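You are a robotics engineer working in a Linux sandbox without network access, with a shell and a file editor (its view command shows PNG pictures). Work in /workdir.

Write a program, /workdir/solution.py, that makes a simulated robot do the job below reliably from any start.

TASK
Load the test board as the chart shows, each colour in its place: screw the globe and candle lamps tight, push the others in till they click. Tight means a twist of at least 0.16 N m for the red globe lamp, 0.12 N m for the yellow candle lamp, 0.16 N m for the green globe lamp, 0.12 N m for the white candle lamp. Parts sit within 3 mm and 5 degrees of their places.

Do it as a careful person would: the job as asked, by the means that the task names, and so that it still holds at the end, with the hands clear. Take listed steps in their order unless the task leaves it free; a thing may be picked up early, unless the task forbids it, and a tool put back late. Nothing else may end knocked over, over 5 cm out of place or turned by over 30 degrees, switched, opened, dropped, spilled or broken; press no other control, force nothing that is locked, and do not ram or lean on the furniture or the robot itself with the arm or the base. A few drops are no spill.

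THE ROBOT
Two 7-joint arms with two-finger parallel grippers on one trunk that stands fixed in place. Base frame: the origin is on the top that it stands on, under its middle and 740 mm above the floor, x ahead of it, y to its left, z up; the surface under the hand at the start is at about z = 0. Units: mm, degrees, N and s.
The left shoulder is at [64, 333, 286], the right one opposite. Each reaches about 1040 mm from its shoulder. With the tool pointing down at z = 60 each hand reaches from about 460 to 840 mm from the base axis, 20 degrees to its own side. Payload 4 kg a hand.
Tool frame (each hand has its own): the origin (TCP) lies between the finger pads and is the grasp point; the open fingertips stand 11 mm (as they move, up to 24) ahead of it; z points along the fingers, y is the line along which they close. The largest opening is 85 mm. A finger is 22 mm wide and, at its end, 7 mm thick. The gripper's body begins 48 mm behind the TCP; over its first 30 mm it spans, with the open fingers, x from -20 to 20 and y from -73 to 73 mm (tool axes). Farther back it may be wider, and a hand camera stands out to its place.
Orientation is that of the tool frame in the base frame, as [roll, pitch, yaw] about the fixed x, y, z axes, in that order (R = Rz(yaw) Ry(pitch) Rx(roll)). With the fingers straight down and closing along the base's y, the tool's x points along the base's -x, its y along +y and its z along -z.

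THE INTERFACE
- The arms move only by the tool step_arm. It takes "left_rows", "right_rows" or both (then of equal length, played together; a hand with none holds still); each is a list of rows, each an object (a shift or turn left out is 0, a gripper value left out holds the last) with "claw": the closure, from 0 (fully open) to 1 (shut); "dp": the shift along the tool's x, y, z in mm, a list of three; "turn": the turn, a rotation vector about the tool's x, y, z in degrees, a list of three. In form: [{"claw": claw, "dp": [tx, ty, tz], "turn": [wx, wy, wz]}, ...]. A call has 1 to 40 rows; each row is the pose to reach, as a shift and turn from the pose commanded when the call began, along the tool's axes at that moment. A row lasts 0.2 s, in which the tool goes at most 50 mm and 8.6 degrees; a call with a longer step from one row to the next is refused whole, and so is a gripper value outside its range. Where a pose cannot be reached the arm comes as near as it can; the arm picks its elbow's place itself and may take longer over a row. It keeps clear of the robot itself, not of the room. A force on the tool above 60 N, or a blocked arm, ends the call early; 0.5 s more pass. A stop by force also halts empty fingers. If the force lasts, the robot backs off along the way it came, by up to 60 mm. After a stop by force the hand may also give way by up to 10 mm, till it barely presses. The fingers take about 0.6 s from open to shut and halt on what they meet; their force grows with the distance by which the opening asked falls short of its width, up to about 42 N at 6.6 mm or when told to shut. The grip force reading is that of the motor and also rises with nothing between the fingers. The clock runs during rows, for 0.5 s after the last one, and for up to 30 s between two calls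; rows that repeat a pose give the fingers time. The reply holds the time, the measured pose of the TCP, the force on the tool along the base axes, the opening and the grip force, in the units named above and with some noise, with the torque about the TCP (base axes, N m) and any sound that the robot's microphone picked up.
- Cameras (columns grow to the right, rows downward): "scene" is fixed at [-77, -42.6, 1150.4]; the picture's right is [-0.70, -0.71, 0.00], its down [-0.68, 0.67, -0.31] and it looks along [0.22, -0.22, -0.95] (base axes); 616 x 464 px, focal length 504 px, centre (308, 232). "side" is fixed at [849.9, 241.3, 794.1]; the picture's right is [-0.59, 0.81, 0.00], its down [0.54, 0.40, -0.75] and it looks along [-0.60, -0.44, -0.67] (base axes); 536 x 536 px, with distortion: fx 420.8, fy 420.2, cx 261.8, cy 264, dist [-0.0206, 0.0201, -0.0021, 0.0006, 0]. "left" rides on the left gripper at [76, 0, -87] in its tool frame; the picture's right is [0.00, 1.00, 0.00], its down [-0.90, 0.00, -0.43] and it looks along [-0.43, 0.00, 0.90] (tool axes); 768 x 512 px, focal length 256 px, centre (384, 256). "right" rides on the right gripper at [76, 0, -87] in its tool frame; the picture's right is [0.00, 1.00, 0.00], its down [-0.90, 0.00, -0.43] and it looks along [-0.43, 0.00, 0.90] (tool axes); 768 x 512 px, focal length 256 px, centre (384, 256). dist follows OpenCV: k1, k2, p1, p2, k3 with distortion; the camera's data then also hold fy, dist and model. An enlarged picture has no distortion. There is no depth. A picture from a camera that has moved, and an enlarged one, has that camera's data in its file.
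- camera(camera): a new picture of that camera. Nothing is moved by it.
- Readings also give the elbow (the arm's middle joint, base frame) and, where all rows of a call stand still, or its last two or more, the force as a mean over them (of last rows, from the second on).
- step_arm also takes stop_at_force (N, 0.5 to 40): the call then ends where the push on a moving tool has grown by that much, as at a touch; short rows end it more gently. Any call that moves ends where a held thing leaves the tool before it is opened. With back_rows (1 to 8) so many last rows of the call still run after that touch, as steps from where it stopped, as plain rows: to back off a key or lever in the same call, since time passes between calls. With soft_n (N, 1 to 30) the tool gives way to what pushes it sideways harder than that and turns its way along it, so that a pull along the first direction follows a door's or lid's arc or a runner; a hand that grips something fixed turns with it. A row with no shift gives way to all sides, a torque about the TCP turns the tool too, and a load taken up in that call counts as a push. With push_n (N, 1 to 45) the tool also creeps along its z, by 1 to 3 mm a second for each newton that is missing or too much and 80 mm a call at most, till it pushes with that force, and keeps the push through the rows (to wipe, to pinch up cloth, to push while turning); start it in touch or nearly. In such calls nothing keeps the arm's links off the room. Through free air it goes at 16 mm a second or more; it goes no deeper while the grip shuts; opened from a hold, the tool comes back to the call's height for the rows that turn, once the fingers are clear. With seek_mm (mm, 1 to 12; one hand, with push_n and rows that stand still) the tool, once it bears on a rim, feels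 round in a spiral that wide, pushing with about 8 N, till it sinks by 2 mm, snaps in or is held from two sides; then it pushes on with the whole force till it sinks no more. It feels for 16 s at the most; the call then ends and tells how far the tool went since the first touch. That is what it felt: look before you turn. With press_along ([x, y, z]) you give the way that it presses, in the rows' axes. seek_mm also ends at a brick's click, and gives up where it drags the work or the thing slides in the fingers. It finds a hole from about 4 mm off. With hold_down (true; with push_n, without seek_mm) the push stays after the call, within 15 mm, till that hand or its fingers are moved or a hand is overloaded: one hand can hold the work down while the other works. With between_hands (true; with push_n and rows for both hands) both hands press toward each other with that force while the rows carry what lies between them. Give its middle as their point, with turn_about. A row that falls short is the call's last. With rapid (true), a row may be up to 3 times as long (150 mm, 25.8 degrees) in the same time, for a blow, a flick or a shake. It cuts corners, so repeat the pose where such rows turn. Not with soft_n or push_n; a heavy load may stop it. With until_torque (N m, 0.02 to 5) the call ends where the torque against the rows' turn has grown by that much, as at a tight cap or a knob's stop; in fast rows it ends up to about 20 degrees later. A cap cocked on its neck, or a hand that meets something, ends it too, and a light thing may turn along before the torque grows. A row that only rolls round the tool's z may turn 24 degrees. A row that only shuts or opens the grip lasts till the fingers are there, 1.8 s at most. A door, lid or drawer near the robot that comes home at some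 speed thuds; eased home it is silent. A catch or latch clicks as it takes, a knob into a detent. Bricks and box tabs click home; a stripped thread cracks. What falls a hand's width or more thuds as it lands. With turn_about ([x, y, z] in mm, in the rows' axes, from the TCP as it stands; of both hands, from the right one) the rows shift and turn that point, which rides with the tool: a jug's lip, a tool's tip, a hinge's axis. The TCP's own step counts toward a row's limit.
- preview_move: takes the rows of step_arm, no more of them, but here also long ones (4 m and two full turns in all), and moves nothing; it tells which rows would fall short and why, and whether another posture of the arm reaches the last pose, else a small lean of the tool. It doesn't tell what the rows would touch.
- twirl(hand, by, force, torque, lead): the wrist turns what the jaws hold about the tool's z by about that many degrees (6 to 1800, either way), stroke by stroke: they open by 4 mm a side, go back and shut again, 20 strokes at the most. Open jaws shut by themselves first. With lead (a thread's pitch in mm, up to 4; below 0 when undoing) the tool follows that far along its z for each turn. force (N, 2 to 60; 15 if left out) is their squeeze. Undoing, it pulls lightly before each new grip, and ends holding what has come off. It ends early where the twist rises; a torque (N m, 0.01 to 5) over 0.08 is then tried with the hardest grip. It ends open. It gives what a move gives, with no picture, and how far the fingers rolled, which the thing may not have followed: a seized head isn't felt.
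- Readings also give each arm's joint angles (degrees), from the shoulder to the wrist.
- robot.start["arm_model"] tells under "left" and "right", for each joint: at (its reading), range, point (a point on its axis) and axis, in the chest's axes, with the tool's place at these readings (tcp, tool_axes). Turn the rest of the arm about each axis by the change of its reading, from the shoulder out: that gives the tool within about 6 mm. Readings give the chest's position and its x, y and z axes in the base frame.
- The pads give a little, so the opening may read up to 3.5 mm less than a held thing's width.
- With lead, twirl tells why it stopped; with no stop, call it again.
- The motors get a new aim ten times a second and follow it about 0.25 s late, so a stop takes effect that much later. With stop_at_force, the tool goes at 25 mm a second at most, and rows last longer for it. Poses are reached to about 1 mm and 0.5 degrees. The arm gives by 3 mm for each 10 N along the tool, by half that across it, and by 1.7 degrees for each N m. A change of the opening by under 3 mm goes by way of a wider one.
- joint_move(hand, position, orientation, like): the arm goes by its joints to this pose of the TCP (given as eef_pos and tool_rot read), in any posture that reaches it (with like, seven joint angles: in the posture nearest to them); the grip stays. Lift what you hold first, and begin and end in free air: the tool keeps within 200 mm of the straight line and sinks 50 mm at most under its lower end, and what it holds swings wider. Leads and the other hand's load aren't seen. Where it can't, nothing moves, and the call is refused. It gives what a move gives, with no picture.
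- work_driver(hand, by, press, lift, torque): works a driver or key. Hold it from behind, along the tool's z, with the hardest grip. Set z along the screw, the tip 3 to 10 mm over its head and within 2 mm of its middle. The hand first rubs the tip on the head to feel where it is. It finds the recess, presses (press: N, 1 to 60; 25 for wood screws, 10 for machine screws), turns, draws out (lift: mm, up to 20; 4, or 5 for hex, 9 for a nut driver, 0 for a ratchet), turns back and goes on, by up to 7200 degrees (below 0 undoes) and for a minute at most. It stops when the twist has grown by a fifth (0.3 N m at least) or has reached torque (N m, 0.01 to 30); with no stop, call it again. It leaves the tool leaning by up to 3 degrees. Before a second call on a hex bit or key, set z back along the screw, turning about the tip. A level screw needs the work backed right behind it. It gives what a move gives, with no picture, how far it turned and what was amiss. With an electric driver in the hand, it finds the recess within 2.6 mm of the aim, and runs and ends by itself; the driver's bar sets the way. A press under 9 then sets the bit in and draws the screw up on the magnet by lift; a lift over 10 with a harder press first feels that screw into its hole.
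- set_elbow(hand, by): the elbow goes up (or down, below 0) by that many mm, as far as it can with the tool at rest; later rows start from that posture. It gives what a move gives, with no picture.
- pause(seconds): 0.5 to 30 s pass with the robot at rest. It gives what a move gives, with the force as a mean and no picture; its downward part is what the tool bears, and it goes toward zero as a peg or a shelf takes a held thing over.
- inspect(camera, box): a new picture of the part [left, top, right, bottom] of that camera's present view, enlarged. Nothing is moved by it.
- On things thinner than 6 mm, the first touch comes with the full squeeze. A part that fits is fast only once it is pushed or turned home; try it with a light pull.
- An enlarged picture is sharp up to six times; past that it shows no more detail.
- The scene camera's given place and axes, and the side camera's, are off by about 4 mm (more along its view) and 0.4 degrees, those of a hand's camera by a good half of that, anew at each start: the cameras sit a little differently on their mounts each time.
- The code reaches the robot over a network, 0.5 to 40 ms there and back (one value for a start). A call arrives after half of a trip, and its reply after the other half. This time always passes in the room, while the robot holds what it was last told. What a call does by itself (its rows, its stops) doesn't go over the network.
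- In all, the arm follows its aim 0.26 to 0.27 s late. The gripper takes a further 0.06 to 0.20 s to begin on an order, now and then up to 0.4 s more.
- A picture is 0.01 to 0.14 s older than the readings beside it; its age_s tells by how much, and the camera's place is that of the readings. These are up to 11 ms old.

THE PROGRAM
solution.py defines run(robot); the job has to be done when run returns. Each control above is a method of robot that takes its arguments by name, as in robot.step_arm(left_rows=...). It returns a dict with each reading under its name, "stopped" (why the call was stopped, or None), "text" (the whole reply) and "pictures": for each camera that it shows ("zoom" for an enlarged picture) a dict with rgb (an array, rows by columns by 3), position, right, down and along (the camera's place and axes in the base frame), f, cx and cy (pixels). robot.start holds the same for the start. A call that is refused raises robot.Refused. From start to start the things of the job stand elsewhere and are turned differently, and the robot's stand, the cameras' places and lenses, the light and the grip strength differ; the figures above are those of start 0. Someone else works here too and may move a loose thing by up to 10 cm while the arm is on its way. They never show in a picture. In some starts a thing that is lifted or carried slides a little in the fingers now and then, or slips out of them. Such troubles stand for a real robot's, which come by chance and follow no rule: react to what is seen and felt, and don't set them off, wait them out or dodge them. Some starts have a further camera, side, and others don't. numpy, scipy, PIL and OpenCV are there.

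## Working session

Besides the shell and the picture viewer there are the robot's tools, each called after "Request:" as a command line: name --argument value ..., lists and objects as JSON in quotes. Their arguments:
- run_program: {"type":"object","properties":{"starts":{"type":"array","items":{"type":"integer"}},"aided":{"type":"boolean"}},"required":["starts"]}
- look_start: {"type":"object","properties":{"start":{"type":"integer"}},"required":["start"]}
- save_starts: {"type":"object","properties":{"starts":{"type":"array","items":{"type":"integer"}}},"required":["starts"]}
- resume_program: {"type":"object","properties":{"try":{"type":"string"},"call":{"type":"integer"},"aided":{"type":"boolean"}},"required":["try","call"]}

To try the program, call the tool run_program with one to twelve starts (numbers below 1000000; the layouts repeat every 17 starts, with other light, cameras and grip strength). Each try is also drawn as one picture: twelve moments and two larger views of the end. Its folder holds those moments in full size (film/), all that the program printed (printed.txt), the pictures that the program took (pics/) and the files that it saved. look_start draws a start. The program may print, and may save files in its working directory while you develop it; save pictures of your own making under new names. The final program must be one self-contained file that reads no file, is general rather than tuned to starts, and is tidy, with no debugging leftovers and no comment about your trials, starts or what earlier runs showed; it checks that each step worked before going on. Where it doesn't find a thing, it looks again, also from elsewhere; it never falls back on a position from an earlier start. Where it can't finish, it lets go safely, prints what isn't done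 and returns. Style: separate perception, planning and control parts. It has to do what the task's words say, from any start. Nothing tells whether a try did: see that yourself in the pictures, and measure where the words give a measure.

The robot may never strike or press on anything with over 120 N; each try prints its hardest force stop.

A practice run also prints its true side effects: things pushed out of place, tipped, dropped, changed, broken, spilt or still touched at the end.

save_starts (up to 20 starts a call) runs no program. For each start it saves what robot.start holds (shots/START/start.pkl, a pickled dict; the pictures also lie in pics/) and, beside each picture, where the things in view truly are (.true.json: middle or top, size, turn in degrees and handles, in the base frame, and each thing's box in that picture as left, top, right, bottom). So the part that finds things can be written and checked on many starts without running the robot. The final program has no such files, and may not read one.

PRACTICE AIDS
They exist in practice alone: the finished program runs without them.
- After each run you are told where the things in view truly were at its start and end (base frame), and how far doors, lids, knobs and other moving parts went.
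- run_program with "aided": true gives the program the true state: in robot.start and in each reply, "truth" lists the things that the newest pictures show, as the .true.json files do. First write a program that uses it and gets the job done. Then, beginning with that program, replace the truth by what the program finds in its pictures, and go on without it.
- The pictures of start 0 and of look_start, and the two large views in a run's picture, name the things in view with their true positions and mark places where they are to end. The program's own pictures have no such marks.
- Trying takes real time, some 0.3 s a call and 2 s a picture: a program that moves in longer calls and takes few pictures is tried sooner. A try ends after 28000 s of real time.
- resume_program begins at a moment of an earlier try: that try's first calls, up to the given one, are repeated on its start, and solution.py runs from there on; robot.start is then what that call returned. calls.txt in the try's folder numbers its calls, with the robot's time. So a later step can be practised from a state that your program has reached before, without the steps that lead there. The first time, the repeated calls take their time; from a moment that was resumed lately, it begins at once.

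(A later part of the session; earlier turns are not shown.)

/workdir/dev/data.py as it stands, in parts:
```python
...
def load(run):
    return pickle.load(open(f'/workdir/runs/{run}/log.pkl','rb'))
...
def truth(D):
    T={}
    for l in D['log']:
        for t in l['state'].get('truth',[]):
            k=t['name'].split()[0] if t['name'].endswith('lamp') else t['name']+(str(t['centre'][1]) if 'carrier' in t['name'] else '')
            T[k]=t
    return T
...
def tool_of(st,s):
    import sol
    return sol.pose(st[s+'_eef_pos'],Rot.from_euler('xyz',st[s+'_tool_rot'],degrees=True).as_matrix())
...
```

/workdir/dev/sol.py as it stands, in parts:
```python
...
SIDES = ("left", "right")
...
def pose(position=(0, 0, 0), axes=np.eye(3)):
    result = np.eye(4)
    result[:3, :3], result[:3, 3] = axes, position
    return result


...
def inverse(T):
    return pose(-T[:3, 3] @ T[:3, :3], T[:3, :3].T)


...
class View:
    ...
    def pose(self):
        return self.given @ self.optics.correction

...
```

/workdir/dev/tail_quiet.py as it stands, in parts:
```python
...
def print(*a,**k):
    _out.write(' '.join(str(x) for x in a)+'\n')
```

```bash
cd /workdir; cat src/40_head.py src/41_arm.py src/42_route.py src/44_looks.py
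```

```text
# ======================================================================================
# Planning
# ======================================================================================

ROW_SHIFT, ROW_TURN = 45.0, 8.0     # the most that the tool moves in one row
SURVEY_HEIGHT = 340.0
LOOK_HEIGHTS = (160.0, 240.0, SURVEY_HEIGHT)
LEANS = (0, *(sign * a for a in (12, 24, 36, 45, 54, 63, 76, 90, 110) for sign in (1, -1)))     # of the tool on a lamp
LIFT, HOVER = 20.0, 40.0            # how far a lamp is above its first and its last place when it is carried
RELEASE_GAP = 12.0                  # by which the jaws open to let go


class ArmModel:
    """The kinematics of one arm. It predicts the postures that the arm takes along a path."""

    def __init__(self, start, side):
        model = start["arm_model"][side]
        chest = pose(start["chest position"], np.transpose(start["chest axes"]))
        self.zero, self.limits = np.array(model["at"]), np.array(model["range"])
        self.points = place(chest, model["point"])
        self.axes = unit(np.array(model["axis"]) @ chest[:3, :3].T)
        self.tool = chest @ pose(model["tcp"], np.transpose(model["tool_axes"]))
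        self.foot = self.points[0] * (1, 1, 0)
        self.shoulder = self.foot + UP * self.points[1, 2]
        self.upper, self.fore, self.last = norm(np.diff([*self.points[1::2], self.tool[:3, 3]], axis=0))
        self.column = cylinder(48, (0, self.shoulder[2]), *self.foot[:2])

    def forward(self, joints):
        """The tool's pose, and a point on each joint's axis with its direction."""
        turns = Rotation.from_rotvec(self.axes * np.radians(joints - self.zero)[:, None]).as_matrix()
        points, axes, R, shift = np.empty((7, 3)), np.empty((7, 3)), np.eye(3), np.zeros(3)
        for i in range(7):
            points[i], axes[i] = R @ self.points[i] + shift, R @ self.axes[i]
            R = R @ turns[i]
            shift = points[i] - R @ self.points[i]
        return pose(shift, R) @ self.tool, points, axes

    def follow(self, joints, path):
        """Joint angles at the end of a path and (shoulder, elbow, wrist) along it, or None if it fails."""
        joints, bones = np.array(joints, float), []
        low, high = self.limits.T + np.array([[2.0], [-2.0]])
        low, high = np.minimum(low, joints), np.maximum(high, joints)
        tool, points, axes = self.forward(joints)
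        for goal in path:
            before = joints
            for attempt in range(5):
                error = np.r_[(goal[:3, 3] - tool[:3, 3]) / 1000,
                              cv2.Rodrigues(goal[:3, :3] @ tool[:3, :3].T)[0].ravel()]
                if norm(error[:3]) < 0.001 and norm(error[3:]) < 0.005:
                    break
                free = np.ones(7)
                free[[0, 2, 4]] = ((joints > low) & (joints < high))[[0, 2, 4]] | (attempt == 0)
                J = np.r_[np.cross(axes, tool[:3, 3] - points).T / 1000, axes.T] * free
                step = np.degrees(J.T @ np.linalg.solve(J @ J.T + 1e-6 * np.eye(6), error))
                joints = joints + step
                joints[[0, 2, 4]] = np.clip(joints, low, high)[[0, 2, 4]]
                tool, points, axes = self.forward(joints)
            else:
                return None
            if (joints < low).any() or (joints > high).any() or np.abs(joints - before).max() > 45:
                return None
            bones.append(points[1::2])
        return joints, np.array(bones)

    def strain(self, tools):
        """How near tool poses take the arm to its limits with the elbow up: 0 is easy, from 1 on it fails."""
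        along = tools[..., :3, 2]
        reach = tools[..., :3, 3] - self.last * along - self.shoulder
        length, line = norm(reach), unit(reach)
        part = (self.upper ** 2 - self.fore ** 2 + length ** 2) / (2 * length)
        height = np.sqrt(np.maximum(self.upper ** 2 - part ** 2, 0))
        elbow = line * part[..., None] + unit(UP - line * line[..., 2:]) * height[..., None]
        bend = angle_between(reach - elbow, along)
        return np.max([(290 - length) / 38, (length - 670) / 55, (bend - 95) / 20, (22 - bend) / 30,
                       (np.abs(self.roll(tools)) - 110) / 62, 0 * length], axis=0)

    def roll(self, tools):
        """The tool's roll from the easiest one, in which its camera faces away from the arm's foot."""
        along, camera = tools[..., :3, 2], tools[..., :3, 0]
        level = camera - (along - UP) * (camera[..., 2] / (along[..., 2] - 1))[..., None]
        return wrap(heading(tools[..., :3, 3] - self.last * along - self.foot) - heading(level))

    def upright(self, position, roll=0.0):
        """The tool pose at a position with the fingers straight down."""
        return pose(position) @ turn(UP * (heading(position - self.foot) - roll)) @ turn(X_AXIS * 180)

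    def viewpoints(self):
        """Easy tool poses above the bench from which to look."""
        places = [self.foot + place(turn(UP * bearing), (radius, 0, height)) for bearing in range(-110, 111, 10)
                  for radius in range(260, 680, 45) for height in LOOK_HEIGHTS]
        tools = np.array([self.upright(position, roll) for position in places for roll in range(-120, 121, 30)])
        return tools[(self.strain(tools) < 0.5) & (tools[:, 0, 3] > 60)]

    def elbow_drop(self, joints):
        """How far the elbow is swung from its highest place, in degrees."""
        shoulder, elbow, wrist = self.forward(joints)[1][1::2]
        line = unit(wrist - shoulder)
        return angle_between(np.cross(line, elbow - shoulder), np.cross(line, UP))

    def solids(self, joints):
        """The arm above its column, with the hand."""
        tool, points, _ = self.forward(joints)
        chain = [*points[1::2], place(tool, (0, 0, -95))]
        return ([rod(a, b, r) for a, b, r in zip(chain, chain[1:], (58, 52, 46))]
                + [box((-22, 22), (-75, 75), (-100, 24)).moved(tool), box((0, 96), (-47, 47), (-180, -76)).moved(tool)])


def sweep(a, b, extra_turns=0, pivot=None, shift=ROW_SHIFT, angle=ROW_TURN):
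    """Tool poses from a (left out) to b: straight, or on an arc round a pivot."""
    lean = swing(a[:3, 2], b[:3, 2])
    twist = turn_vector(inverse(turn(lean) @ a) @ b)[2] + 360 * extra_turns
    if pivot is None:
        def position(s):
            return a[:3, 3] + s * (b[:3, 3] - a[:3, 3])
    else:
        p, q = a[:3, 3] - pivot, b[:3, 3] - pivot

        def position(s):
            radius, height, bearing = np.dot((1 - s, s), [(norm(v[:2]), v[2], heading(v)) for v in (p, q)])
            return pivot + place(turn(UP * bearing), (radius, 0, height))
    speed = 8 * norm(np.diff([position(s) for s in np.linspace(0, 1, 9)], axis=0)).max()
    count = int(np.ceil(max(speed / shift, np.hypot(norm(lean), twist) / angle, 1)))
    return [pose(position(s), (turn(lean * s) @ a @ turn(UP * twist * s))[:3, :3])
            for s in np.arange(1, count + 1) / count]


@dataclass(eq=False)
class ArmState:
    tool: np.ndarray
    joints: np.ndarray
    opening: float


class Router:
    """Finds paths that an arm can follow clear of the things, of the robot's post and of the other arm."""

    def __init__(self, world, model, other_arm, without=(), socket=None):
        self.model = model
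        shared = world.solids(without, socket) + world.surroundings() + list(other_arm)
        self.for_links = Obstacles(shared + [column for column in world.columns if column is not model.column])
        self.for_hand = Obstacles(shared + world.columns)

    def with_solids(self, solids):
        router = copy.copy(self)
        router.for_hand = Obstacles(self.for_hand.solids + solids)
        return router

    def clearance(self, tools, opening, load=None, limit=15.0):
        """The least distance from any obstacle of the hand, with the points of its load, at these poses."""
        points = hand_points(round(opening))
        if load is not None:
            points = np.vstack([points, load])
        return self.for_hand.distance(place(np.asarray(tools), points), limit).min()

    def follow(self, joints, path):
        """The joint angles at the end of a path, or None if the arm can't follow it with its links clear."""
        result = self.model.follow(joints, path)
        if result is None:
            return None
        joints, bones = result
        shares = np.linspace(0, 1, 9)[:, None, None, None]
        links = bones[:, :2] + shares * (bones[:, 1:] - bones[:, :2])
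        return joints if self.for_links.distance(links, 75.0).min() > 70 else None

    def route(self, state, goal, load=None):
        """A path that rises, crosses as low as it can and comes down to a goal: (poses, last joint angles) or None."""
        start = state.tool
        lowest = max(start[2, 3], goal[2, 3])
        for margin, rise in itertools.product((12.0, 5.0), (0, 25, 50, 80, 120, 170, 230, 300)):
            a, b = (raised(T, lowest + rise - T[2, 3]) for T in (start, goal))
            if lowest + rise > 450 and rise or self.clearance([a, b], state.opening, load) < margin:
                continue
            for turns, pivot in itertools.product(self.turn_choices(a, b), (None, self.model.foot)):
                crossing = sweep(a, b, turns, pivot)
                if self.model.strain(np.array(crossing)).max() > 1.3:
                    continue
                if self.clearance(sweep(a, b, turns, pivot, 20, 12), state.opening, load) < margin:
                    continue
                path = sweep(start, a) + [a] if a[2, 3] > start[2, 3] + 1 else []
                path += crossing + ([b] + sweep(b, goal) if b[2, 3] > goal[2, 3] + 1 else [])
                joints = self.follow(state.joints, path)
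                if joints is not None:
                    return path, joints
        return None

    @staticmethod
    def turn_choices(a, b):
        """The short way round, then the long way round."""
        twist = turn_vector(inverse(turn(swing(a[:3, 2], b[:3, 2])) @ a) @ b)[2]
        return 0, -1 if twist > 0 else 1

    def first_reachable(self, state, goals, count=12):
        """The path to the first of some goals that is clear and has a route, or None."""
        clear = (goal for goal in goals if self.clearance([goal], state.opening, limit=25.0) > 20)
        routes = (self.route(state, goal) for goal in itertools.islice(clear, count))
        return next((route[0] for route in routes if route), None)

    def effort(self, state, tools):
        """About how many seconds it takes to get to each of some tool poses."""
        shift = tools[:, :3, 3] - state.tool[:3, 3]
        roll = np.abs(self.model.roll(tools) - self.model.roll(state.tool))
        return np.maximum(norm(shift[:, :2]) / 200, roll / 40) + np.abs(shift[:, 2]) / 200


@functools.lru_cache(maxsize=None)
def free_field():
    """For each pixel of a hand camera, how many pixels away the picture's rim or the open fingers are."""
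    picture = dict(zip(("right", "down", "along", "position"), HAND_CAMERA[:3].T), f=256, cx=384, cy=256,
                   rgb=np.zeros((512, 768, 3), np.uint8))
    free = ~View(picture, Optics(), tool=np.eye(4), opening=FULL_OPENING).covered
    return ndimage.distance_transform_edt(np.pad(free[1:-1, 1:-1], 1))


def foresee(tools, points):
    """For each tool pose and each point: the room around it in the hand camera's picture (mm), and its depth."""
    cameras = tools @ HAND_CAMERA
    local = (points - cameras[:, None, :3, 3]) @ cameras[:, :3, :3]
    depth = np.maximum(local[..., 2], 1.0)
    u, v = np.clip(256 * local[..., :2] / depth[..., None] + (384, 256), 0, (767, 511)).astype(int).transpose(2, 0, 1)
    return free_field()[v, u] * depth / 256, depth


def plan_overview(router, state, cells, need, visited):
    """A path to the viewpoint that best shows the cells still in need of a look, or None."""
    tools = router.model.viewpoints
    tools = tools[tools[:, 2, 3] == SURVEY_HEIGHT]
    room, depth = foresee(tools, cells)
    steep = angle_between((tools @ HAND_CAMERA)[:, None, :3, 3] - cells, UP) < 55
    gain = ((room > 25) & (depth < 560) & steep) @ need
    for tool in visited:
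        gain *= np.clip(norm(tools[:, :3, 3] - tool[:3, 3]) / 150, 0.2, 1)
    order = np.argsort(-gain / (6 + router.effort(state, tools)))
    return router.first_reachable(state, tools[order[gain[order] > 0.12 * len(cells)]])


def plan_look(router, state, points, slant, earlier, blockers):
    """A path to a viewpoint that shows some points from close by at about a slant from above, or None.
    Slanted looks come from other sides than the earlier views; steep ones have the camera turned otherwise."""
    tools, centre = router.model.viewpoints, points.mean(0)
    cameras = tools @ HAND_CAMERA
    sight = cameras[:, :3, 3] - centre
    cost = 0.25 * router.effort(state, tools) + norm(sight) / 160 + ((angle_between(sight, UP) - slant) / 12) ** 2
    for view in earlier:
        if slant > 30:
            cost += 2.5 * np.cos(np.radians(heading(sight) - heading(view.eye - centre))) ** 2
        else:
            cost += 4 * np.maximum(cameras[:, :3, 0] @ view.pose[:3, 0], 0)
    cost[foresee(tools, points)[0].min(1) < 20] = np.inf
    best = [i for i in np.argsort(cost)[:150] if cost[i] < np.inf]
    hidden = [5 * blockers.hides(cameras[i, :3, 3], points).mean() for i in best]
    return router.first_reachable(state, tools[best][np.argsort(cost[best] + hidden)]) if best else None


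def plan_retreat(router, state, busy):
    """A path that takes an idle hand well away from the points where the other one will work, or None."""
    tools = router.model.viewpoints
    tools = np.concatenate([[state.tool], tools[(tools[:, 2, 3] == SURVEY_HEIGHT) & (np.abs(router.model.roll(tools)) < 70)]])
    distance = norm((tools[:, None, :3, 3] - busy)[..., :2]).min(1)
    order = np.argsort(router.effort(state, tools) - np.minimum(distance, 420) / 25 + 5 * (tools[:, 2, 3] < 300))
    return router.first_reachable(state, tools[order], count=30) if order[0] else None
```

```bash
cd /workdir; cat src/46_grasps.py src/60_control.py; cat dev/data.py dev/tail_quiet.py dev/tail_survey.py
```

```text
@dataclass(eq=False)
class Grip:
    """A way to hold a lamp."""
    tool: np.ndarray        # in the lamp's frame
    hold: Hold
    cost: float
    opening: float = None   # with which the fingers come to it

    @property
    def lean(self):
        return angle_between(self.tool[:3, 2], -UP)


@dataclass(eq=False)
class Transfer:
    """A plan to take a lamp with one hand and to bring it to a target pose."""
    side: str
    grip: Grip
    target: np.ndarray
    cost: float
    path: list = None       # to just above the lamp


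def stands(T):
    return T[2, 2] > 0.99


def grips_on(kind, T):
    """The ways to close the jaws on a lamp in a pose. The tool may lean about the line of the jaws,
    and on a lamp that lies low the pads may bear near their ends."""
    level = heading(np.cross(T[2, :3], UP))
    for hold in kind.holds:
        bites = ((14, 0),) if stands(T) else ((14, 0), (9, 3), (6, 5), (4, 7), (3, 8.5), (0, 11))[:5 + hold.flat]
        for direction, lean, height in itertools.product(hold.directions or level + np.arange(0, 360, 15), LEANS, hold.heights):
            frame = pose(UP * height) @ turn(UP * (direction - 90)) @ turn(X_AXIS * 180) @ turn(Y_AXIS * lean)
            rise = (T @ frame)[2, :3]
            if abs(rise[1]) > (0.75 if hold.directions else 0.3) or rise[2] > -0.4:
                continue
            cost = hold.cost + 0.2 * hold.heights.index(height) + 4 * abs(rise[1]) + 2 * (1 + rise[2])
            for i, (depth, aside) in enumerate(bites):
                shift = (np.sign(rise[0]) * aside * (abs(rise[0]) > 0.1), 0, depth - fingertip(hold.width))
                yield Grip(frame @ pose(shift), hold, cost + 0.15 * i ** 2 * (0.5 if hold.flat else 1))


def way_out(tool, length):
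    """A pose from which the fingers come to a tool pose: above it, in the plane of the pads."""
    return pose(unit(UP - tool[:3, 1] * tool[2, 1]) * length) @ tool


def above_lamp(kind, T, grip):
    """The tool pose on the way to a grip at which the fingertips are just clear of the lamp's top."""
    tips = place(T @ grip.tool, grid((-PAD_HALF_WIDTH, PAD_HALF_WIDTH), [0], [fingertip(grip.opening)]))
    return way_out(T @ grip.tool, place(T, kind.corners)[:, 2].max() - tips[:, 2].min() + 18)


class TransferPlanner:
    """Chooses a hand, a grip and a target pose for a lamp. The routers leave that lamp out."""

    def __init__(self, kind, start, routers, states):
        self.kind, self.start, self.routers, self.states, self.known = kind, start, routers, states, {}
        self.own = Obstacles(solid.moved(start) for solid in kind.solids)
        self.grips = list(grips_on(kind, start))

    def once(self, key, function, *arguments):
            self.known[key] = function(*arguments)

    def grip_penalty(self, side, grip):
        """Sets the opening for a grip and returns a cost for the lack of room around it; inf if it collides."""
        router, tool, width = self.routers[side], self.start @ grip.tool, grip.hold.width
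        room, points = router.clearance([tool], width, limit=8.0), hand_points(round(width))
        knuckles = points[points[:, 2] < fingertip(width) - PAD_LENGTH - 1]
        if room < 1.2 or self.own.distance(place(tool, knuckles), 1.0).min() < -0.5:
            return np.inf
        options, corridor = [], np.array([way_out(tool, length) for length in (0, 10, 22, 36, 52, 70, 95, 125)])
        for extra in (22, 15, 9):
            points = place(corridor, hand_points(round(width + extra)))
            rooms = router.for_hand.distance(points, 8.0).min(1)
            if rooms.min() > 1.2 and rooms[4:].min() > 6 and self.own.distance(points[:4], 3.0).min() > 1.5:
                options.append((0.2 * (8 - min(rooms.min(), room)) + 0.06 * (22 - extra), width + extra))
                if rooms.min() >= room:
                    break
        penalty, grip.opening = min(options, default=(np.inf, None))
        return penalty

    def target_penalty(self, side, tool, width):
        tools = [raised(tool, height) for height in (0, 15, 35, 60, 90, 125)]
        room = self.routers[side].clearance(tools, width + RELEASE_GAP, limit=8.0)
        return 0.2 * (8 - room) if room > 1.0 else np.inf

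    def reachable(self, targets, into_socket):
        """(cost, side, grip's index, target's index) for the transfers with both ends within reach."""
        tools, found = np.array([grip.tool for grip in self.grips]).reshape(-1, 4, 4), []
        taking, placing = self.start @ tools[:, None], targets @ tools[:, None]
        lean = angle_between(placing[..., :3, 2], -UP)
        base = np.array([grip.cost for grip in self.grips])[:, None] + (lean / 40) ** 2
        base += (lean > 1) * (1.2 if self.kind.lead and into_socket else 0.2)
        for side, router in self.routers.items():
            model = router.model
            strains = [np.maximum(model.strain(T), model.strain(raised(T, 70))) for T in (taking, placing)]
            costs = base + 2.5 * (strains[0] ** 2 + strains[1] ** 2) + np.abs(model.roll(placing) - model.roll(taking)) / 400
            costs += bool(self.kind.lead and into_socket) * (model.roll(placing) + 180) / 300
            found += [(costs[g, t], side, g, t) for g, t in np.argwhere(np.maximum(*strains) < 0.95)]
        return found

    def approach(self, side, grip):
        """The path to just above the lamp and the arm's state once it has lifted it, or None."""
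        router, tool = self.routers[side], self.start @ grip.tool
        coming = router.with_solids(self.own.solids).route(self.states[side], above_lamp(self.kind, self.start, grip))
        joints = coming and router.follow(coming[1], [tool, way_out(tool, LIFT)])
        return None if joints is None else (coming[0], ArmState(way_out(tool, LIFT), joints, grip.hold.width))

    def best(self, targets, into_socket=True, limit=np.inf):
        """The cheapest transfer to one of some target poses that an arm can do from end to end, or None."""
        queue = [(*entry, False) for entry in self.reachable(targets, into_socket)]
        heapq.heapify(queue)
        failures = collections.Counter()
        while queue and queue[0][0] < limit and failures.total() < 60:
            cost, side, g, t, checked = heapq.heappop(queue)
            grip, router = self.grips[g], self.routers[side]
            goal = targets[t] @ grip.tool
            if not checked:
                cost += self.once(g, self.grip_penalty, side, grip)
                if cost < np.inf:
                    key = (np.round(goal, 1) + 0.0).tobytes(), grip.hold
                    cost += self.once(key, self.target_penalty, side, goal, grip.hold.width)
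                    heapq.heappush(queue, (cost, side, g, t, True))
            elif failures[side, g] < 3 and (start := self.once((side, g), self.approach, side, grip)):
                carrying = router.route(start[1], raised(goal, HOVER), place(inverse(grip.tool), self.kind.skin))
                if carrying and router.follow(carrying[1], [goal]) is not None:
                    return Transfer(side, grip, targets[t], cost, start[0])
                failures[side, g] += 1
        return None


def socket_targets(world, lamp):
    """The poses in which a lamp can go into its socket: a plug fits two ways, a thread any way."""
    seat = raised(world.seat(lamp), THREAD_TURNS * lamp.kind.lead)
    return np.array([seat @ turn(UP * yaw) for yaw in range(0, 360, 15 if lamp.kind.lead else 180)])


# ======================================================================================
# Control
# ======================================================================================

class Setback(Exception):
    """A step did not work as planned."""


class Hand:
    """Moves one arm and keeps its newest readings."""

    def __init__(self, robot, side, readings):
        self.robot, self.side, self.readings = robot, side, readings
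        self.reply = {}

    def call(self, name, **arguments):
        self.reply = getattr(self.robot, name)(**arguments)
        self.readings.update(self.reply)
        return self.reply

    def read(self, name):
        return np.array(self.readings[f"{self.side}_{name}"], float)

    @property
    def tool(self):
        return pose(self.read("eef_pos"), Rotation.from_euler("xyz", self.read("tool_rot"), degrees=True).as_matrix())

    @property
    def opening(self):
        return float(np.clip(self.read("width"), 0, FULL_OPENING))

    @property
    def state(self):
        return ArmState(self.tool, self.read("joint angles"), self.opening)

    def rows(self, path, opening=None):
        back = inverse(self.tool)
        rows = [{"dp": (back @ T)[:3, 3].tolist(), "turn": turn_vector(back @ T).tolist()} for T in path]
        if opening is not None:
            rows[0]["claw"] = float(np.clip(1 - opening / FULL_OPENING, 0, 1))
        return rows

    def play(self, rows, **options):
        """Runs rows; returns why they were stopped, or None."""
        try:
            reply = self.call("step_arm", **{f"{self.side}_rows": rows}, **options)
        except self.robot.Refused as refusal:
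            raise Setback(f"a move was refused ({refusal})") from refusal
        if any("out of reach" in key for key in reply):
            raise Setback("the arm fell short of a pose")
        return reply["stopped"]

    def can_follow(self, path):
        """Asks the robot whether its arm would reach all poses of a path."""
        picked = np.unique(np.linspace(0, len(path) - 1, 40).round().astype(int))
        try:
            reply = self.robot.preview_move(**{f"{self.side}_rows": self.rows([path[i] for i in picked])})
        except self.robot.Refused:
            return True
        return "fall short" not in reply["text"]

    def travel(self, path, opening=None):
        """Follows a path through free air."""
        while path:
            turned = np.cumsum([norm(turn_vector(inverse(a) @ b)) for a, b in zip(path, path[1:39])] + [0])
            count = int((turned < 160).sum())
            stop = self.play(self.rows(sweep(self.tool, path[0], shift=49, angle=8.5) + path[1:count], opening))
            if stop:
                raise Setback(f"a move was stopped ({stop})")
            path, opening = path[count:], None

    def settle(self, goal, within=0.5, tries=4):
        """Corrects the tool's pose until it is close to a goal."""
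        for _ in range(tries):
            error = inverse(self.tool) @ goal
            if norm(error[:3, 3]) < within and norm(turn_vector(error)) < within:
                return
            self.travel(sweep(self.tool, goal, shift=20))

    def feel_to(self, goal, force, step=4.0):
        """Moves slowly to a goal; returns whether a touch ended the move."""
        shift = max(step, norm(goal[:3, 3] - self.tool[:3, 3]) / 39)
        return self.play(self.rows(sweep(self.tool, goal, shift=shift)), stop_at_force=force) is not None

    def set_opening(self, opening):
        self.play(self.rows([self.tool], opening))


import sys; sys.path.insert(0,'/workdir/dev')
import pickle,glob,json,re,time
import numpy as np, cv2
from vw import sheet
def load(run):
    return pickle.load(open(f'/workdir/runs/{run}/log.pkl','rb'))
def runs(n): return sorted([p.split('/')[-2] for p in glob.glob(f'/workdir/runs/{n}_start*/log.pkl')],key=lambda s:int(s.split('start')[1]))
def truth(D):
    T={}
    for l in D['log']:
        for t in l['state'].get('truth',[]):
            k=t['name'].split()[0] if t['name'].endswith('lamp') else t['name']+(str(t['centre'][1]) if 'carrier' in t['name'] else '')
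            T[k]=t
    return T
def proj(p,X):
    d=np.atleast_2d(X)-p['position']; z=d@p['along']
    return np.c_[p['cx']+p['f']*(d@p['right'])/z,p['cy']+p['f']*(d@p['down'])/z],z
from scipy.spatial.transform import Rotation as Rot
def tool_of(st,s):
    import sol
    return sol.pose(st[s+'_eef_pos'],Rot.from_euler('xyz',st[s+'_tool_rot'],degrees=True).as_matrix())
def views_of(D,filt=lambda l:True):
    import sol
    op={c:sol.Optics() for c in('left','right','scene')}; models={s:sol.ArmModel(D['start'],s) for s in sol.SIDES}
    for c in op: op[c].balance([l['pic']['rgb'] for l in D['log'] if l['cam']==c and l['box'] is None][:3])
    V=[]
    for l in D['log']:
        if not filt(l): continue
        st=l['state']; c=l['cam']; arms=[]
        for s in sol.SIDES:
            so=models[s].solids(np.array(st[s+'_joint angles'])); arms+=so if s!=c else so[:2]
        v=sol.View(l['pic'],op[c],arms,*((tool_of(st,c),st[c+'_width']) if c!='scene' else ()))
        v.tag=l['tag']; v.cam=c; V.append(v)
    return V
PAL=np.array([(60,40,60),(128,128,128),(255,255,255),(0,0,0),(255,0,0),(255,140,0),(255,255,0),(0,255,0),(0,90,60),(0,230,255),(0,0,255),(150,0,220),(255,150,200),(90,70,20)],np.uint8)
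def draw_lamp(im,view,lamp,T,col=(255,255,0)):
    import sol
    for pc in lamp.kind.pieces:
        h=cv2.convexHull((view.project(sol.place(T,pc.corners))*16).astype(np.int32)); cv2.polylines(im,[h],True,col,1,cv2.LINE_AA,4)
def lamp_err(lamp,T,t):
    import sol
    c=lamp.kind.corners; mid=sol.place(T,(c.min(0)+c.max(0))/2)
    return mid-t['centre'], sol.angle_between(T[:3,2],sol.UP), t.get('tilt',0)
_out=open('dev.txt','w',buffering=1)
def print(*a,**k):
    _out.write(' '.join(str(x) for x in a)+'\n')
import pickle, time
def run(robot):
    readings=dict(robot.start); hands={s:Hand(robot,s,readings) for s in SIDES}; models={s:ArmModel(robot.start,s) for s in SIDES}
    world=World(); log=[]
    def pic(cam,tag,box=None):
        o=robot.camera(camera=cam) if box is None else robot.inspect(camera=cam,box=box)
        readings.update(o); log.append(dict(tag=tag,cam=cam,box=box,pic=list(o['pictures'].values())[0],state={k:v for k,v in readings.items() if k not in('pictures','arm_model')}))
    def go(s,T):
        h=hands[s]; t=time.process_time(); r=Router(world,models,s,hands[SIDES[s=='left']].read('joint angles')).route(h.state,T); t=time.process_time()-t
        if r is None: print('no route',s,T[:3,3].round()); return False
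        ok=h.can_follow(r[0]); t0=readings['t']
        try: h.travel(r[0])
        except Setback as e: print(e)
        print(s,T[:3,3].round(),len(r[0]),ok,'dt',round(readings['t']-t0,1),'cpu',round(t,2),'qerr',np.abs(h.read('joint angles')-r[1]).max().round(),'perr',norm(h.tool[:3,3]-T[:3,3]).round(1),'drop',models[s].elbow_drop(h.read('joint angles')).round())
        return True
    for s in SIDES:
        h=hands[s]; h.travel(sweep(h.tool,raised(h.tool,SURVEY_HEIGHT-h.tool[2,3])))
    for c in SIDES+('scene',): pic(c,'s0')
    th=readings['truth']+robot.start['truth']; cr=[t for t in th if 'crate' in t['name']]
    by=cr[0]['centre'][1]+460 if cr else np.mean([t['centre'][1] for t in th if 'carrier' in t['name']])
    by=round(by/50)*50; world.board=flat_pose(287,by)
    def clamp(s,p):
        m=models[s]; d=np.array(p,float)-m.foot; r=norm(d[:2]); d[:2]*=np.clip(r,270,630)/r; return m.foot+d
    for s,sg in (('right',-1),('left',1)):
        m=models[s]
        for i,(x,dy,z,roll) in enumerate([(330,480,340,90),(400,420,340,0),(260,300,340,-90),(300,130,340,0),(290,60,190,90),(290,130,190,-90),(300,500,340,-90)]):
            if go(s,m.upright(clamp(s,(x,by+sg*dy,z)),roll*sg)): pic(s,'s%d'%(i+1))
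            if m.elbow_drop(hands[s].read('joint angles'))>35: hands[s].call('set_elbow',hand=s,by=300); print('elbow',m.elbow_drop(hands[s].read('joint angles')).round())
    pic('scene','end')
    pickle.dump(dict(log=log,arm_model=robot.start['arm_model'],start={k:v for k,v in robot.start.items() if k!='pictures'},by=by),open('log.pkl','wb'))
    for rows in ([dict(dp=[20,0,0],turn=[0,0,15])],[dict(dp=[2,0,0],turn=[0,0,15])],[dict(dp=[0.5,0,0],turn=[0,0,15])],[dict(turn=[.5,0,15])]):
        try: robot.step_arm(left_rows=rows); print('ok',rows)
        except robot.Refused: print('refused',rows)
```

View /workdir/start0/pics/000_side.png

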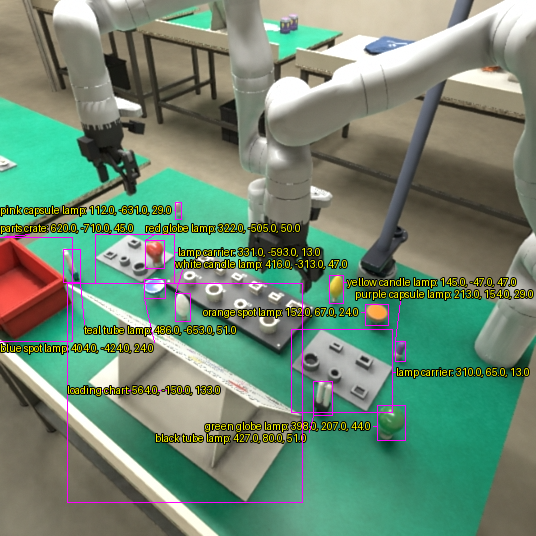

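```bash
cd /workdir; ls dev runs v | head -120; cat dev/g1.py dev/g2.py dev/p6.py; cat dev/vw.py; cat shots/0/*side*.true.json 2>/dev/null | head -50; ls shots/0 shots/0/*
```

```text
dev:
board0.npy
build.sh
c1.py
c2.py
data.py
g1.py
g2.py
h1.py
h2.py
k1.py
p1.py
p2.py
p3.py
p4.py
p5.py
p6.py
pp.sh
s1.py
sol.py
t1.py
t2.py
t3.py
t4.py
tail_quiet.py
tail_survey.py
two.sh
vw.py
xlib.py

runs:
002_start0
004_start0
005_start0
006_start0
007_start0
008_start1
008_start3
008_start5
008_start6
009_start1
009_start11
009_start12
009_start14
009_start15
009_start16
009_start3
009_start4
009_start5
009_start6
009_start8
009_start9

v:
a.png
b.png
c.png
m0.png
m10.png
m12.png
m14.png
m16.png
m2.png
m4.png
m6.png
m8.png
o1.txt
o2.txt
s0.png
s1.png
from data import *
from sol import *
import sol
np.set_printoptions(precision=0,suppress=True,linewidth=200)
def layout(n):
    st=pickle.load(open(f'/workdir/shots/{n}/start.pkl','rb')); T={}
    for j in glob.glob(f'/workdir/shots/{n}/**/*.true.json',recursive=True):
        d=json.load(open(j)); d=d if isinstance(d,list) else d.get('things',d)
        for t in d: T[t['name'].split()[0] if t['name'].endswith('lamp') else t['name']+(str(t['centre'][1]) if 'carrier' in t['name'] else '')]=t
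    if glob.glob(f'/workdir/runs/009_start{n}/log.pkl'): T.update(truth(load(f'009_start{n}')))
    M={s:ArmModel(st,s) for s in SIDES}; w=World([M[s].column for s in SIDES])
    fp=lambda t:flat_pose(*t['centre'][:2],t['yaw']+90)
    for k,t in T.items():
        if 'crate' in k: w.crate=fp(t)
        if 'chart' in k: w.chart=fp(t)
        if 'carrier' in k: w.carriers.append(fp(t))
    w.board=flat_pose(286.9,w.crate[1,3]+460 if w.crate is not None else round(np.mean([c[1,3] for c in w.carriers])/50)*50)
    sock=dict(zip('black pink blue purple orange teal red yellow green white'.split(),range(10)))
    for l in w.lamps:
        l.socket=sock[l.colour]; t=T.get(l.colour)
        if t and not t.get('tilt'): l.pose=flat_pose(*t['centre'][:2],t['yaw'],t['foot_top_z'][0])
    for l in w.lamps:
        if l.pose is None and l.colour in T:
            fn=f'/workdir/runs/009_start{n}/lying.pkl'
            if not glob.glob(fn):
                import p6; D,_,V,w2=p6.setup(f'009_start{n}')
                for a,b in zip(w2.lamps,w.lamps): a.pose=b.pose
                P=LampSearch(w2,w2.lamps[w.lamps.index(l)],V).find(np.array(T[l.colour]['centre']),50)[1]; pickle.dump(P,open(fn,'wb'))
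            l.pose=pickle.load(open(fn,'rb'))
    return st,M,w
def home(st,M,w,s):
    T=M[s].upright(M[s].foot+(330,0,340)); t0=tool_of(st,s)
    q=np.array([0,10,0,90,0,80,0.]); q=M[s].follow(q,sweep(M[s].forward(q)[0],T,0,M[s].foot))[0]
    return ArmState(T,q,85.)
def try_plan(st,M,w,l,H):
    R={s:Router(w,M[s],[],[l],l.socket) for s in SIDES}; P=TransferPlanner(l.kind,l.pose,R,H)
    return P.best(socket_targets(w,l)),1
if __name__=='__main__':
  for n in sys.argv[1:]:
    st,M,w=layout(n); H={s:home(st,M,w,s) for s in SIDES}; o=f'{n} by{w.board[1,3]:.0f}'; t=time.time()
    for l in sorted(w.lamps,key=lambda l:(not l.kind.lead,l.pose is None or l.pose[2,2]>.97)):
        if l.pose is None: o+=f' {l.colour[:3]}?'; continue
        tr,k=try_plan(st,M,w,l,H); ly='*' if l.pose[2,2]<.97 else ''
        o+=f' {l.colour[:3]}{ly}:'+(f'{tr.side[0]}{angle_between(tr.grip.tool[:3,2],-UP):.0f}c{tr.cost:.1f}'+(f'#{k}' if k>1 else '') if tr else f'FAIL{k}{l.pose[:3,3]}')
        l.pose=w.seat(l)
    print(o,'%.0fs'%(time.time()-t),flush=True)
from g1 import *
for a in sys.argv[1:]:
    n,c=a.split(':'); st,M,w=layout(n); H={s:home(st,M,w,s) for s in SIDES}; l=[l for l in w.lamps if l.colour==c][0]
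    print(a,'tip',l.pose[:3,3],'axis',l.pose[:3,2]*100,'x',l.pose[:3,0]*100,'socket',w.seat(l)[:3,3])
    for loaded in (0,1):
      if loaded:
        for k in w.lamps:
            if k.kind.lead and k is not l: k.pose=w.seat(k)
      R={s:Router(w,M[s],[],[l],l.socket) for s in SIDES}; P=TransferPlanner(l.kind,l.pose,R,H); G=P.grips; tg=socket_targets(w,l)
      for s in SIDES:
        rows={}
        for g in G:
            T=l.pose@g.tool; sr=max(M[s].strain(T),M[s].strain(raised(T,70)))
            r=rows.setdefault(round(g.lean),[0,0,0,0]); fr=P.once(id(g),P.grip_penalty,s,g)<np.inf
            r[0]+=fr; r[1]+=fr and sr<.95
            ps=np.maximum(M[s].strain(tg@g.tool),M[s].strain(raised(tg@g.tool,70))); k=sum(P.target_penalty(s,t@g.tool,g.hold.width)<np.inf for t in tg[ps<.95][:4])
            r[2]+=k>0; r[3]+=k>0 and fr and sr<.95
        print('  ',loaded,s,' | '.join(f'{k}: {v}' for k,v in sorted(rows.items())).replace('np.int64','').replace('np.True_','1').replace('np.False_','0'))
from data import *
from sol import *
def setup(r):
    D=load(r); T=truth(D); V=views_of(D); w=World([ArmModel(D['start'],s).column for s in SIDES])
    w.board,w.chart,w.crate,w.carriers,cor=pickle.load(open(f'/workdir/runs/{r}/w.pkl','rb'))
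    for v in V: v.optics.correction=cor[v.cam]
    return D,T,[v for v in V if v.tag in('s0','s1','s2','s3','s4')],w
def crops(V,c,imgs,lamp=None,P=None,n=5,R=75):
    o=[]
    VV=[(v,im) for v,im in zip(V,imgs) if v.lookup(v.project(np.array([c])))[0]>0]
    for v,im in sorted(VV,key=lambda a:a[0].pixel_size(c))[:n]:
        u=v.project(c); k=190/(2*R/v.pixel_size(c)); M=np.array([[k,0,95-k*u[0]],[0,k,95-k*u[1]]])
        a=cv2.warpAffine(v.rgb,M,(190,190),flags=cv2.INTER_CUBIC); b=cv2.warpAffine(PAL[im],M,(190,190),flags=cv2.INTER_NEAREST)
        if P is not None:
            for pc in lamp.kind.pieces:
                h=cv2.convexHull((((v.project(place(P,pc.corners))-u)*k+95)*16).astype(np.int32)); cv2.polylines(b,[h],True,(255,0,255),1,cv2.LINE_AA,4)
        o+=[a,b]
    return o+[np.zeros((190,190,3),np.uint8)]*(2*n-len(o))
if __name__=='__main__':
    ims=[]
    for a in sys.argv[1:]:
        r,col=a.split(':'); D,T,V,w=setup('009_start'+r)
        for l in w.lamps:
            if l.colour!=col and not T[l.colour].get('tilt'): l.pose=flat_pose(*T[l.colour]['centre'][:2],T[l.colour]['yaw'],T[l.colour]['foot_top_z'][0])
        lamp=[l for l in w.lamps if l.colour==col][0]; S=LampSearch(w,lamp,V); g=S.guesses(); c=np.array(T[col]['centre'])
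        print(a,[(round(s,2),place(P,lamp.kind.heart).round()) for s,P in g],c)
        ims+=crops(V,c,S.images,lamp,g[0][1])
        h=place(g[0][1],lamp.kind.heart)
        if norm(h-c)>50: ims+=crops(V,h,S.images,lamp,g[0][1])
    sheet(ims,'/workdir/v/a.png',10)
import pickle,numpy as np,cv2,sys
def sheet(ims,fn,cols=3,w=None,labels=None):
    out=[]
    for i,im in enumerate(ims):
        im=np.ascontiguousarray(im)
        if im.ndim==2: im=cv2.cvtColor(im,cv2.COLOR_GRAY2RGB)
        if w: im=cv2.resize(im,(w,int(w*im.shape[0]/im.shape[1])),interpolation=cv2.INTER_AREA)
        else: im=im.copy()
        if labels: cv2.putText(im,str(labels[i]),(5,18),0,0.6,(255,255,0),2)
        out.append(im)
    H=max(i.shape[0] for i in out);W=max(i.shape[1] for i in out)
    out=[np.pad(i,((0,H-i.shape[0]),(0,W-i.shape[1]),(0,0))) for i in out]
    while len(out)%cols: out.append(out[0]*0)
    cv2.imwrite(fn,np.vstack([np.hstack(out[i:i+cols]) for i in range(0,len(out),cols)])[:,:,::-1])
shots/0/start.pkl

shots/0:
pics
start.pkl

shots/0/pics:
000_left.json
000_left.png
000_left.true.json
000_right.json
000_right.png
000_right.true.json
000_scene.json
000_scene.png
000_scene.true.json
000_side.json
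000_side.png
000_side.true.json
```

```bash
cd /workdir; cat dev/t4.py | head -120; ls runs/009_start1 runs/009_start1/pics | head -60; cat runs/009_start1/pics/*001*.json | head -30
```

```text
import sys; sys.path.insert(0,'dev')
from vw import *
from xlib import *
import json
def ortho(p,z,xr,yr,k):
    xs=np.arange(xr[1],xr[0],-k); ys=np.arange(yr[1],yr[0],-k)
    Yg,Xg=np.meshgrid(ys,xs); P=np.c_[Xg.ravel(),Yg.ravel(),np.full(Xg.size,z)]
    u=proj(p,P).reshape(*Xg.shape,2).astype(np.float32)-.5
    im=cv2.remap(p['rgb'],u[...,0],u[...,1],cv2.INTER_CUBIC)
    for x in range(-200,900,100): cv2.line(im,(0,int((xr[1]-x)/k)),(10,int((xr[1]-x)/k)),(255,255,0)); cv2.putText(im,str(x),(10,int((xr[1]-x)/k)),0,.4,(255,255,0))
    for y in range(-1000,1001,100): cv2.line(im,(int((yr[1]-y)/k),0),(int((yr[1]-y)/k),10),(255,255,0)); cv2.putText(im,str(y),(int((yr[1]-y)/k),20),0,.35,(255,255,0))
    return im
ims=[];ss=(1,13,4,35,20,8)
for s in ss:
    d=pickle.load(open(f'shots/{s}/start.pkl','rb')); ims.append(ortho(d['pictures']['scene'],0,(-250,900),(-1100,1100),2.3))
sheet(ims,'v/a.png',2,None,ss)
ims=[pickle.load(open(f'shots/{s}/start.pkl','rb'))['pictures']['side']['rgb'] for s in (1,2,3,4,5,6,9,13)]
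sheet(ims,'v/b.png',4,480)
runs/009_start1:
calls.txt
dev.txt
film
film.png
log.pkl
lying.pkl
pics
printed.txt
solution.py
w.pkl

runs/009_start1/pics:
000_left.json
000_left.png
000_right.json
000_right.png
000_scene.json
000_scene.png
000_side.json
000_side.png
003_left.json
003_left.png
004_right.json
004_right.png
005_scene.json
005_scene.png
010_right.json
010_right.png
013_right.json
013_right.png
017_right.json
017_right.png
020_right.json
020_right.png
024_right.json
024_right.png
027_right.json
027_right.png
031_left.json
031_left.png
034_left.json
034_left.png
037_left.json
037_left.png
041_left.json
041_left.png
044_left.json
044_left.png
049_left.json
049_left.png
053_left.json
053_left.png
054_scene.json
054_scene.pngcat: 'runs/009_start1/pics/*001*.json': No such file or directory
```

```bash
cd /workdir; python - <<'E'
import sys; sys.path.insert(0,'dev')
from data import *
from sol import *
np.set_printoptions(precision=3,suppress=True,linewidth=200)
for n in (0,3,7,13,16):
    st=pickle.load(open(f'shots/{n}/start.pkl','rb'))
    for s in SIDES:
        p=st['pictures'][s]; G=pose(p['position'],np.transpose([p[k] for k in('right','down','along')])); H=inverse(tool_of(st,s))@G
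        print(n,s,H[:3,3],H[:3,2],p['f'],p['cx'],p['cy'],p['rgb'].shape)
D=load('009_start5'); T=truth(D)
for k in ('black','blue','pink'): print(T[k])
E
tail -40 runs/007_start0/printed.txt | cut -c1-220
```

```text
0 left [ 75.8   0.6 -86.4] [-0.43  -0.001  0.903] 256.0 384.0 256.0 (512, 768, 3)
0 right [ 76.      1.05  -85.998] [-0.43  -0.001  0.903] 256.0 384.0 256.0 (512, 768, 3)
3 left [ 76.    0.8 -86.3] [-0.432 -0.001  0.902] 256.0 384.0 256.0 (512, 768, 3)
3 right [ 75.8   1.  -86.2] [-0.432 -0.001  0.902] 256.0 384.0 256.0 (512, 768, 3)
7 left [ 75.4  -0.3 -86.7] [-0.431 -0.001  0.902] 256.0 384.0 256.0 (512, 768, 3)
7 right [ 75.399  -0.532 -86.4  ] [-0.431 -0.     0.902] 256.0 384.0 256.0 (512, 768, 3)
13 left [ 75.5   0.9 -86.6] [-0.429  0.     0.903] 256.0 384.0 256.0 (512, 768, 3)
13 right [ 75.551   0.668 -86.132] [-0.428  0.001  0.904] 256.0 384.0 256.0 (512, 768, 3)
16 left [ 76.2   0.4 -86.7] [-0.43  -0.     0.903] 256.0 384.0 256.0 (512, 768, 3)
16 right [ 76.2   0.4 -86.3] [-0.43  -0.     0.903] 256.0 384.0 256.0 (512, 768, 3)
{'name': 'black tube lamp', 'centre': [428.0, 284.0, 8.0], 'size': [32.0, 18.0, 101.0], 'yaw': -160.0, 'tilt': 93, 'foot_top_z': [-3.0, 20.0]}
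{'name': 'blue spot lamp', 'centre': [464.0, -218.0, 24.0], 'size': [50.0, 50.0, 47.0], 'yaw': 136.0, 'tilt': 0, 'foot_top_z': [0.0, 47.0]}
{'name': 'pink capsule lamp', 'centre': [212.0, -97.0, 35.0], 'size': [17.0, 17.0, 58.0], 'yaw': 29.0, 'tilt': 0, 'foot_top_z': [6.0, 64.0]}
stroke t 484.8 p [325.2, -124.0, 100.5] [179.9, 0.2, 159.8] w 48.5 g 40.9 F [1.7, -5.0, 0.4] T [-0.03, 0.09, 0.02] stop None {} 5.0
TRUTH [([325.0, -124.0, 73.0], -1.0, 0, [29.0, 117.0])]
claw0.30 t 486.7 p [325.2, -124.0, 100.6] [179.9, 0.3, 160.0] w 59.8 g 0.1 F [-0.9, 0.8, -0.3] T [0.01, 0.0, -0.01] stop None {} 1.8
claw1.00 t 491.1 p [325.4, -124.1, 100.5] [179.8, -0.2, -19.8] w 48.5 g 40.9 F [-1.2, 0.0, 3.3] T [0.04, 0.01, 0.0] stop None {} 3.7
LIM [[190.0, -310.0]] [7.0, 29.7, -41.7, 122.7, 32.1, 38.8, -90.5]
stroke t 493.1 p [324.8, -124.5, 99.6] [179.8, 0.0, -115.8] w 48.5 g 41.2 F [0.8, -0.8, 0.8] T [-0.06, 0.02, -0.15] stop stopped in row 7 (right hand): the torque grew by the amount asked; the commanded pose is now the m
TRUTH [([325.0, -124.0, 72.0], -97.0, 0, [28.0, 116.0])]
claw0.30 t 494.2 p [324.8, -124.5, 99.6] [179.8, 0.1, -115.3] w 59.8 g 0.1 F [-0.7, 0.2, -0.4] T [0.01, 0.0, -0.02] stop None {} 1.5
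claw1.00 t 498.8 p [325.0, -124.2, 100.1] [-179.9, -0.1, 64.6] w 48.4 g 41.2 F [-0.6, 0.6, 0.0] T [0.03, -0.01, -0.01] stop None {} 2.0
creep t 500.5 p [325.0, -124.1, 100.1] [-179.9, -0.1, 61.6] w 48.4 g 40.4 F [0.3, 0.1, 0.4] T [0.02, -0.04, 0.21] stop None {} 2.3
   yaw -100.0 [28.0, 116.0]
creep t 502.3 p [325.0, -124.1, 100.0] [-179.9, -0.1, 58.1] w 48.4 g 40.8 F [-0.5, 0.1, -0.4] T [0.01, -0.02, 0.19] stop None {} 2.8
   yaw -103.0 [28.0, 116.0]
creep t 504.0 p [325.0, -124.1, 100.0] [-179.9, -0.1, 54.6] w 48.4 g 40.9 F [-0.2, 0.5, 0.3] T [0.0, -0.04, 0.22] stop None {} 2.5
   yaw -107.0 [28.0, 116.0]
creep t 505.7 p [325.0, -124.1, 100.0] [-179.9, -0.1, 51.0] w 48.4 g 40.8 F [0.6, -0.2, 0.4] T [0.01, -0.02, 0.28] stop None {} 2.1
   yaw -110.0 [28.0, 116.0]
creep t 507.5 p [325.0, -124.1, 99.9] [-179.9, -0.1, 48.8] w 48.4 g 41.3 F [0.5, -0.8, 0.8] T [0.03, 0.04, 0.86] stop None {} 2.1
   yaw -112.0 [28.0, 116.0]
creep t 509.2 p [325.3, -123.7, 99.9] [-179.9, -0.2, 45.4] w 48.4 g 40.9 F [2.2, 0.2, -0.1] T [0.02, -0.01, 1.05] stop None {} 2.4
   yaw -112.0 [28.0, 116.0]
creep t 510.9 p [324.7, -124.3, 99.9] [-179.9, -0.2, 42.1] w 48.4 g 41.0 F [-0.6, -1.2, 0.6] T [-0.01, 0.02, 1.05] stop None {} 2.3
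   yaw -112.0 [28.0, 116.0]
creep t 512.7 p [325.0, -124.1, 99.8] [-179.9, -0.3, 38.5] w 48.4 g 40.9 F [1.5, -0.4, 0.6] T [0.03, -0.02, 1.04] stop None {} 2.2
   yaw -112.0 [28.0, 116.0]
creep t 514.4 p [325.0, -124.1, 99.8] [-179.9, 0.0, 35.0] w 48.4 g 41.1 F [0.7, -0.9, 0.7] T [0.02, 0.01, 1.08] stop None {} 2.6
   yaw -112.0 [28.0, 116.0]
creep t 516.1 p [325.2, -123.9, 99.7] [-179.9, 0.0, 31.3] w 48.4 g 40.8 F [1.2, 0.4, 0.2] T [0.02, 0.04, 0.99] stop None {} 2.6
   yaw -112.0 [28.0, 116.0]
creep t 517.9 p [324.2, -124.6, 99.7] [-179.8, -0.1, 28.0] w 48.4 g 41.4 F [0.0, -0.6, 0.8] T [0.0, 0.03, 1.06] stop None {} 2.6
   yaw -112.0 [28.0, 116.0]
creep t 519.6 p [325.0, -124.0, 99.3] [-179.9, -0.1, 24.5] w 48.4 g 40.5 F [0.5, -1.5, -0.3] T [0.02, -0.01, 1.04] stop None {} 2.3
   yaw -112.0 [28.0, 116.0]
creep t 521.4 p [324.9, -124.1, 99.3] [-179.9, -0.1, 20.9] w 48.4 g 41.1 F [0.4, 0.0, 0.7] T [0.02, 0.01, 1.04] stop None {} 2.6
   yaw -112.0 [28.0, 116.0]
creep t 523.1 p [325.1, -124.0, 99.2] [-179.9, -0.1, 17.6] w 48.4 g 40.7 F [0.7, -1.7, -0.1] T [0.02, 0.02, 1.07] stop None {} 2.2
   yaw -112.0 [28.0, 116.0]
claw0.30 t 524.0 p [325.1, -124.0, 99.2] [-179.9, -0.1, 15.6] w 59.5 g 0.0 F [0.3, 0.1, 0.1] T [-0.01, 0.01, -0.03] stop None {} 0.8
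go right [ 325.1 -124.   215. ] err [-0.2 -0.3 -0.7] 0.22 None t 525.2 J [-9.5, 19.3, -59.7, 112.7, 19.5, 58.4, -43.6] F [0.5, -0.3, -0.9] pics [] 1.11
TRUTH [([325.0, -124.0, 72.0], -112.0, 0, [28.0, 116.0])]
```

```bash
cd /workdir; grep -n "stroke\|until_torque" runs/007_start0/solution.py | head; sed -n '/^def run/,$p' runs/007_start0/solution.py; grep -n "def \|snap" runs/005_start0/solution.py | head -40; grep -n "snap" runs/00[5-7]*/printed.txt | cut -c1-330 | head; cat runs/009_start1/pics/003_left.json; head -5 runs/009_start1/calls.txt
```

```text
66:        x.call('step_arm',**{h+'_rows':rows},until_torque=.1); show(x,h,'stroke'); tr(x,n)
def run(robot):
    x=X(robot); h='left'
    R=Rz(90)@DOWN
    x.go(h,[398,207,215],R,claw=.15); tr(x,'green')
    for z in (170,130,90):
        x.go(h,[398,207,z],R); tr(x,'green')
    x.go(h,[398,207,215],R)
    x.go(h,[300,0,215],Rz(90)@DOWN)
    x.go(h,[145,-47,215],Rz(90)@DOWN,claw=.3); fine(x,h,[145,-47,60],Rz(90)@DOWN); claw(x,h,1); x.go(h,[145,-47,215])
    screw(x,h,'yellow',[324.9,-208],2.8,60,.5)
    x.go(h,[350,150,260])
    h='right'
    x.go(h,[322,-505,215],Rz(45)@DOWN,claw=.15); tr(x,'red'); fine(x,h,[322,-505,76],Rz(45)@DOWN); claw(x,h,1); x.go(h,[322,-505,215])
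    screw(x,h,'red',[324.9,-124],3.6,70,.3)
3:def rpy(a): return Rot.from_euler('xyz',a,degrees=True).as_matrix()
5:def Rz(a): return Rot.from_euler('z',a,degrees=True).as_matrix()
6:def Ry(a): return Rot.from_euler('y',a,degrees=True).as_matrix()
7:def Rx(a): return Rot.from_euler('x',a,degrees=True).as_matrix()
9:    def __init__(s,robot):
11:    def pose(s,h): return np.array(s.last[h+'_eef_pos'],float), rpy(s.last[h+'_tool_rot'])
12:    def call(s,name,**k):
15:    def rows(s,h,p,R,v=40,w=8,claw=None):
22:    def go(s,h,p,R=None,v=40,w=8,claw=None,**k):
28:    def pic(s,cam,box=None,tag=''):
33:    def save(s,name='log.pkl'): pickle.dump(s.log,open(name,'wb'))
34:def proj(p,X):
37:def zoom(x,h,P,k,tag):
43:def show(x,h,tag=''):
46:def claw(x,h,c,n=1): 
48:def run(robot):
runs/006_start0/printed.txt:74:centre t 109.3 p [248.7, -340.1, 83.6] [180.0, 0.0, -165.0] w 48.2 g 41.9 F [-0.1, 0.0, -0.4] T [-0.06, -0.06, 0.01] stop stopped in row 20 (left hand): the force on the tool changed by as much as was asked; the commanded pose now lies on the row's line, as far along as the tool got {'heard': 'snap
runs/006_start0/printed.txt:184:centre t 252.2 p [249.0, -99.9, 120.1] [-180.0, 0.0, 90.0] w 12.3 g 41.8 F [0.2, 0.7, -1.4] T [0.0, 0.0, -0.01] stop stopped in row 26 (left hand): the force on the tool changed by as much as was asked; the commanded pose now lies on the row's line, as far along as the tool got {'heard': 'snap', '
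{"position": [293.7, -72.2, 426.1], "right": [0.0007, 1.0, -0.0012], "down": [0.9028, -0.0001, 0.4301], "along": [0.4301, -0.0014, -0.9028], "f": 256.0, "cx": 384.0, "cy": 256.0, "age_s": 0.035}1 0.9 s step_arm
2 1.8 s step_arm
3 1.8 s camera
4 1.9 s camera
5 1.9 s camera
```

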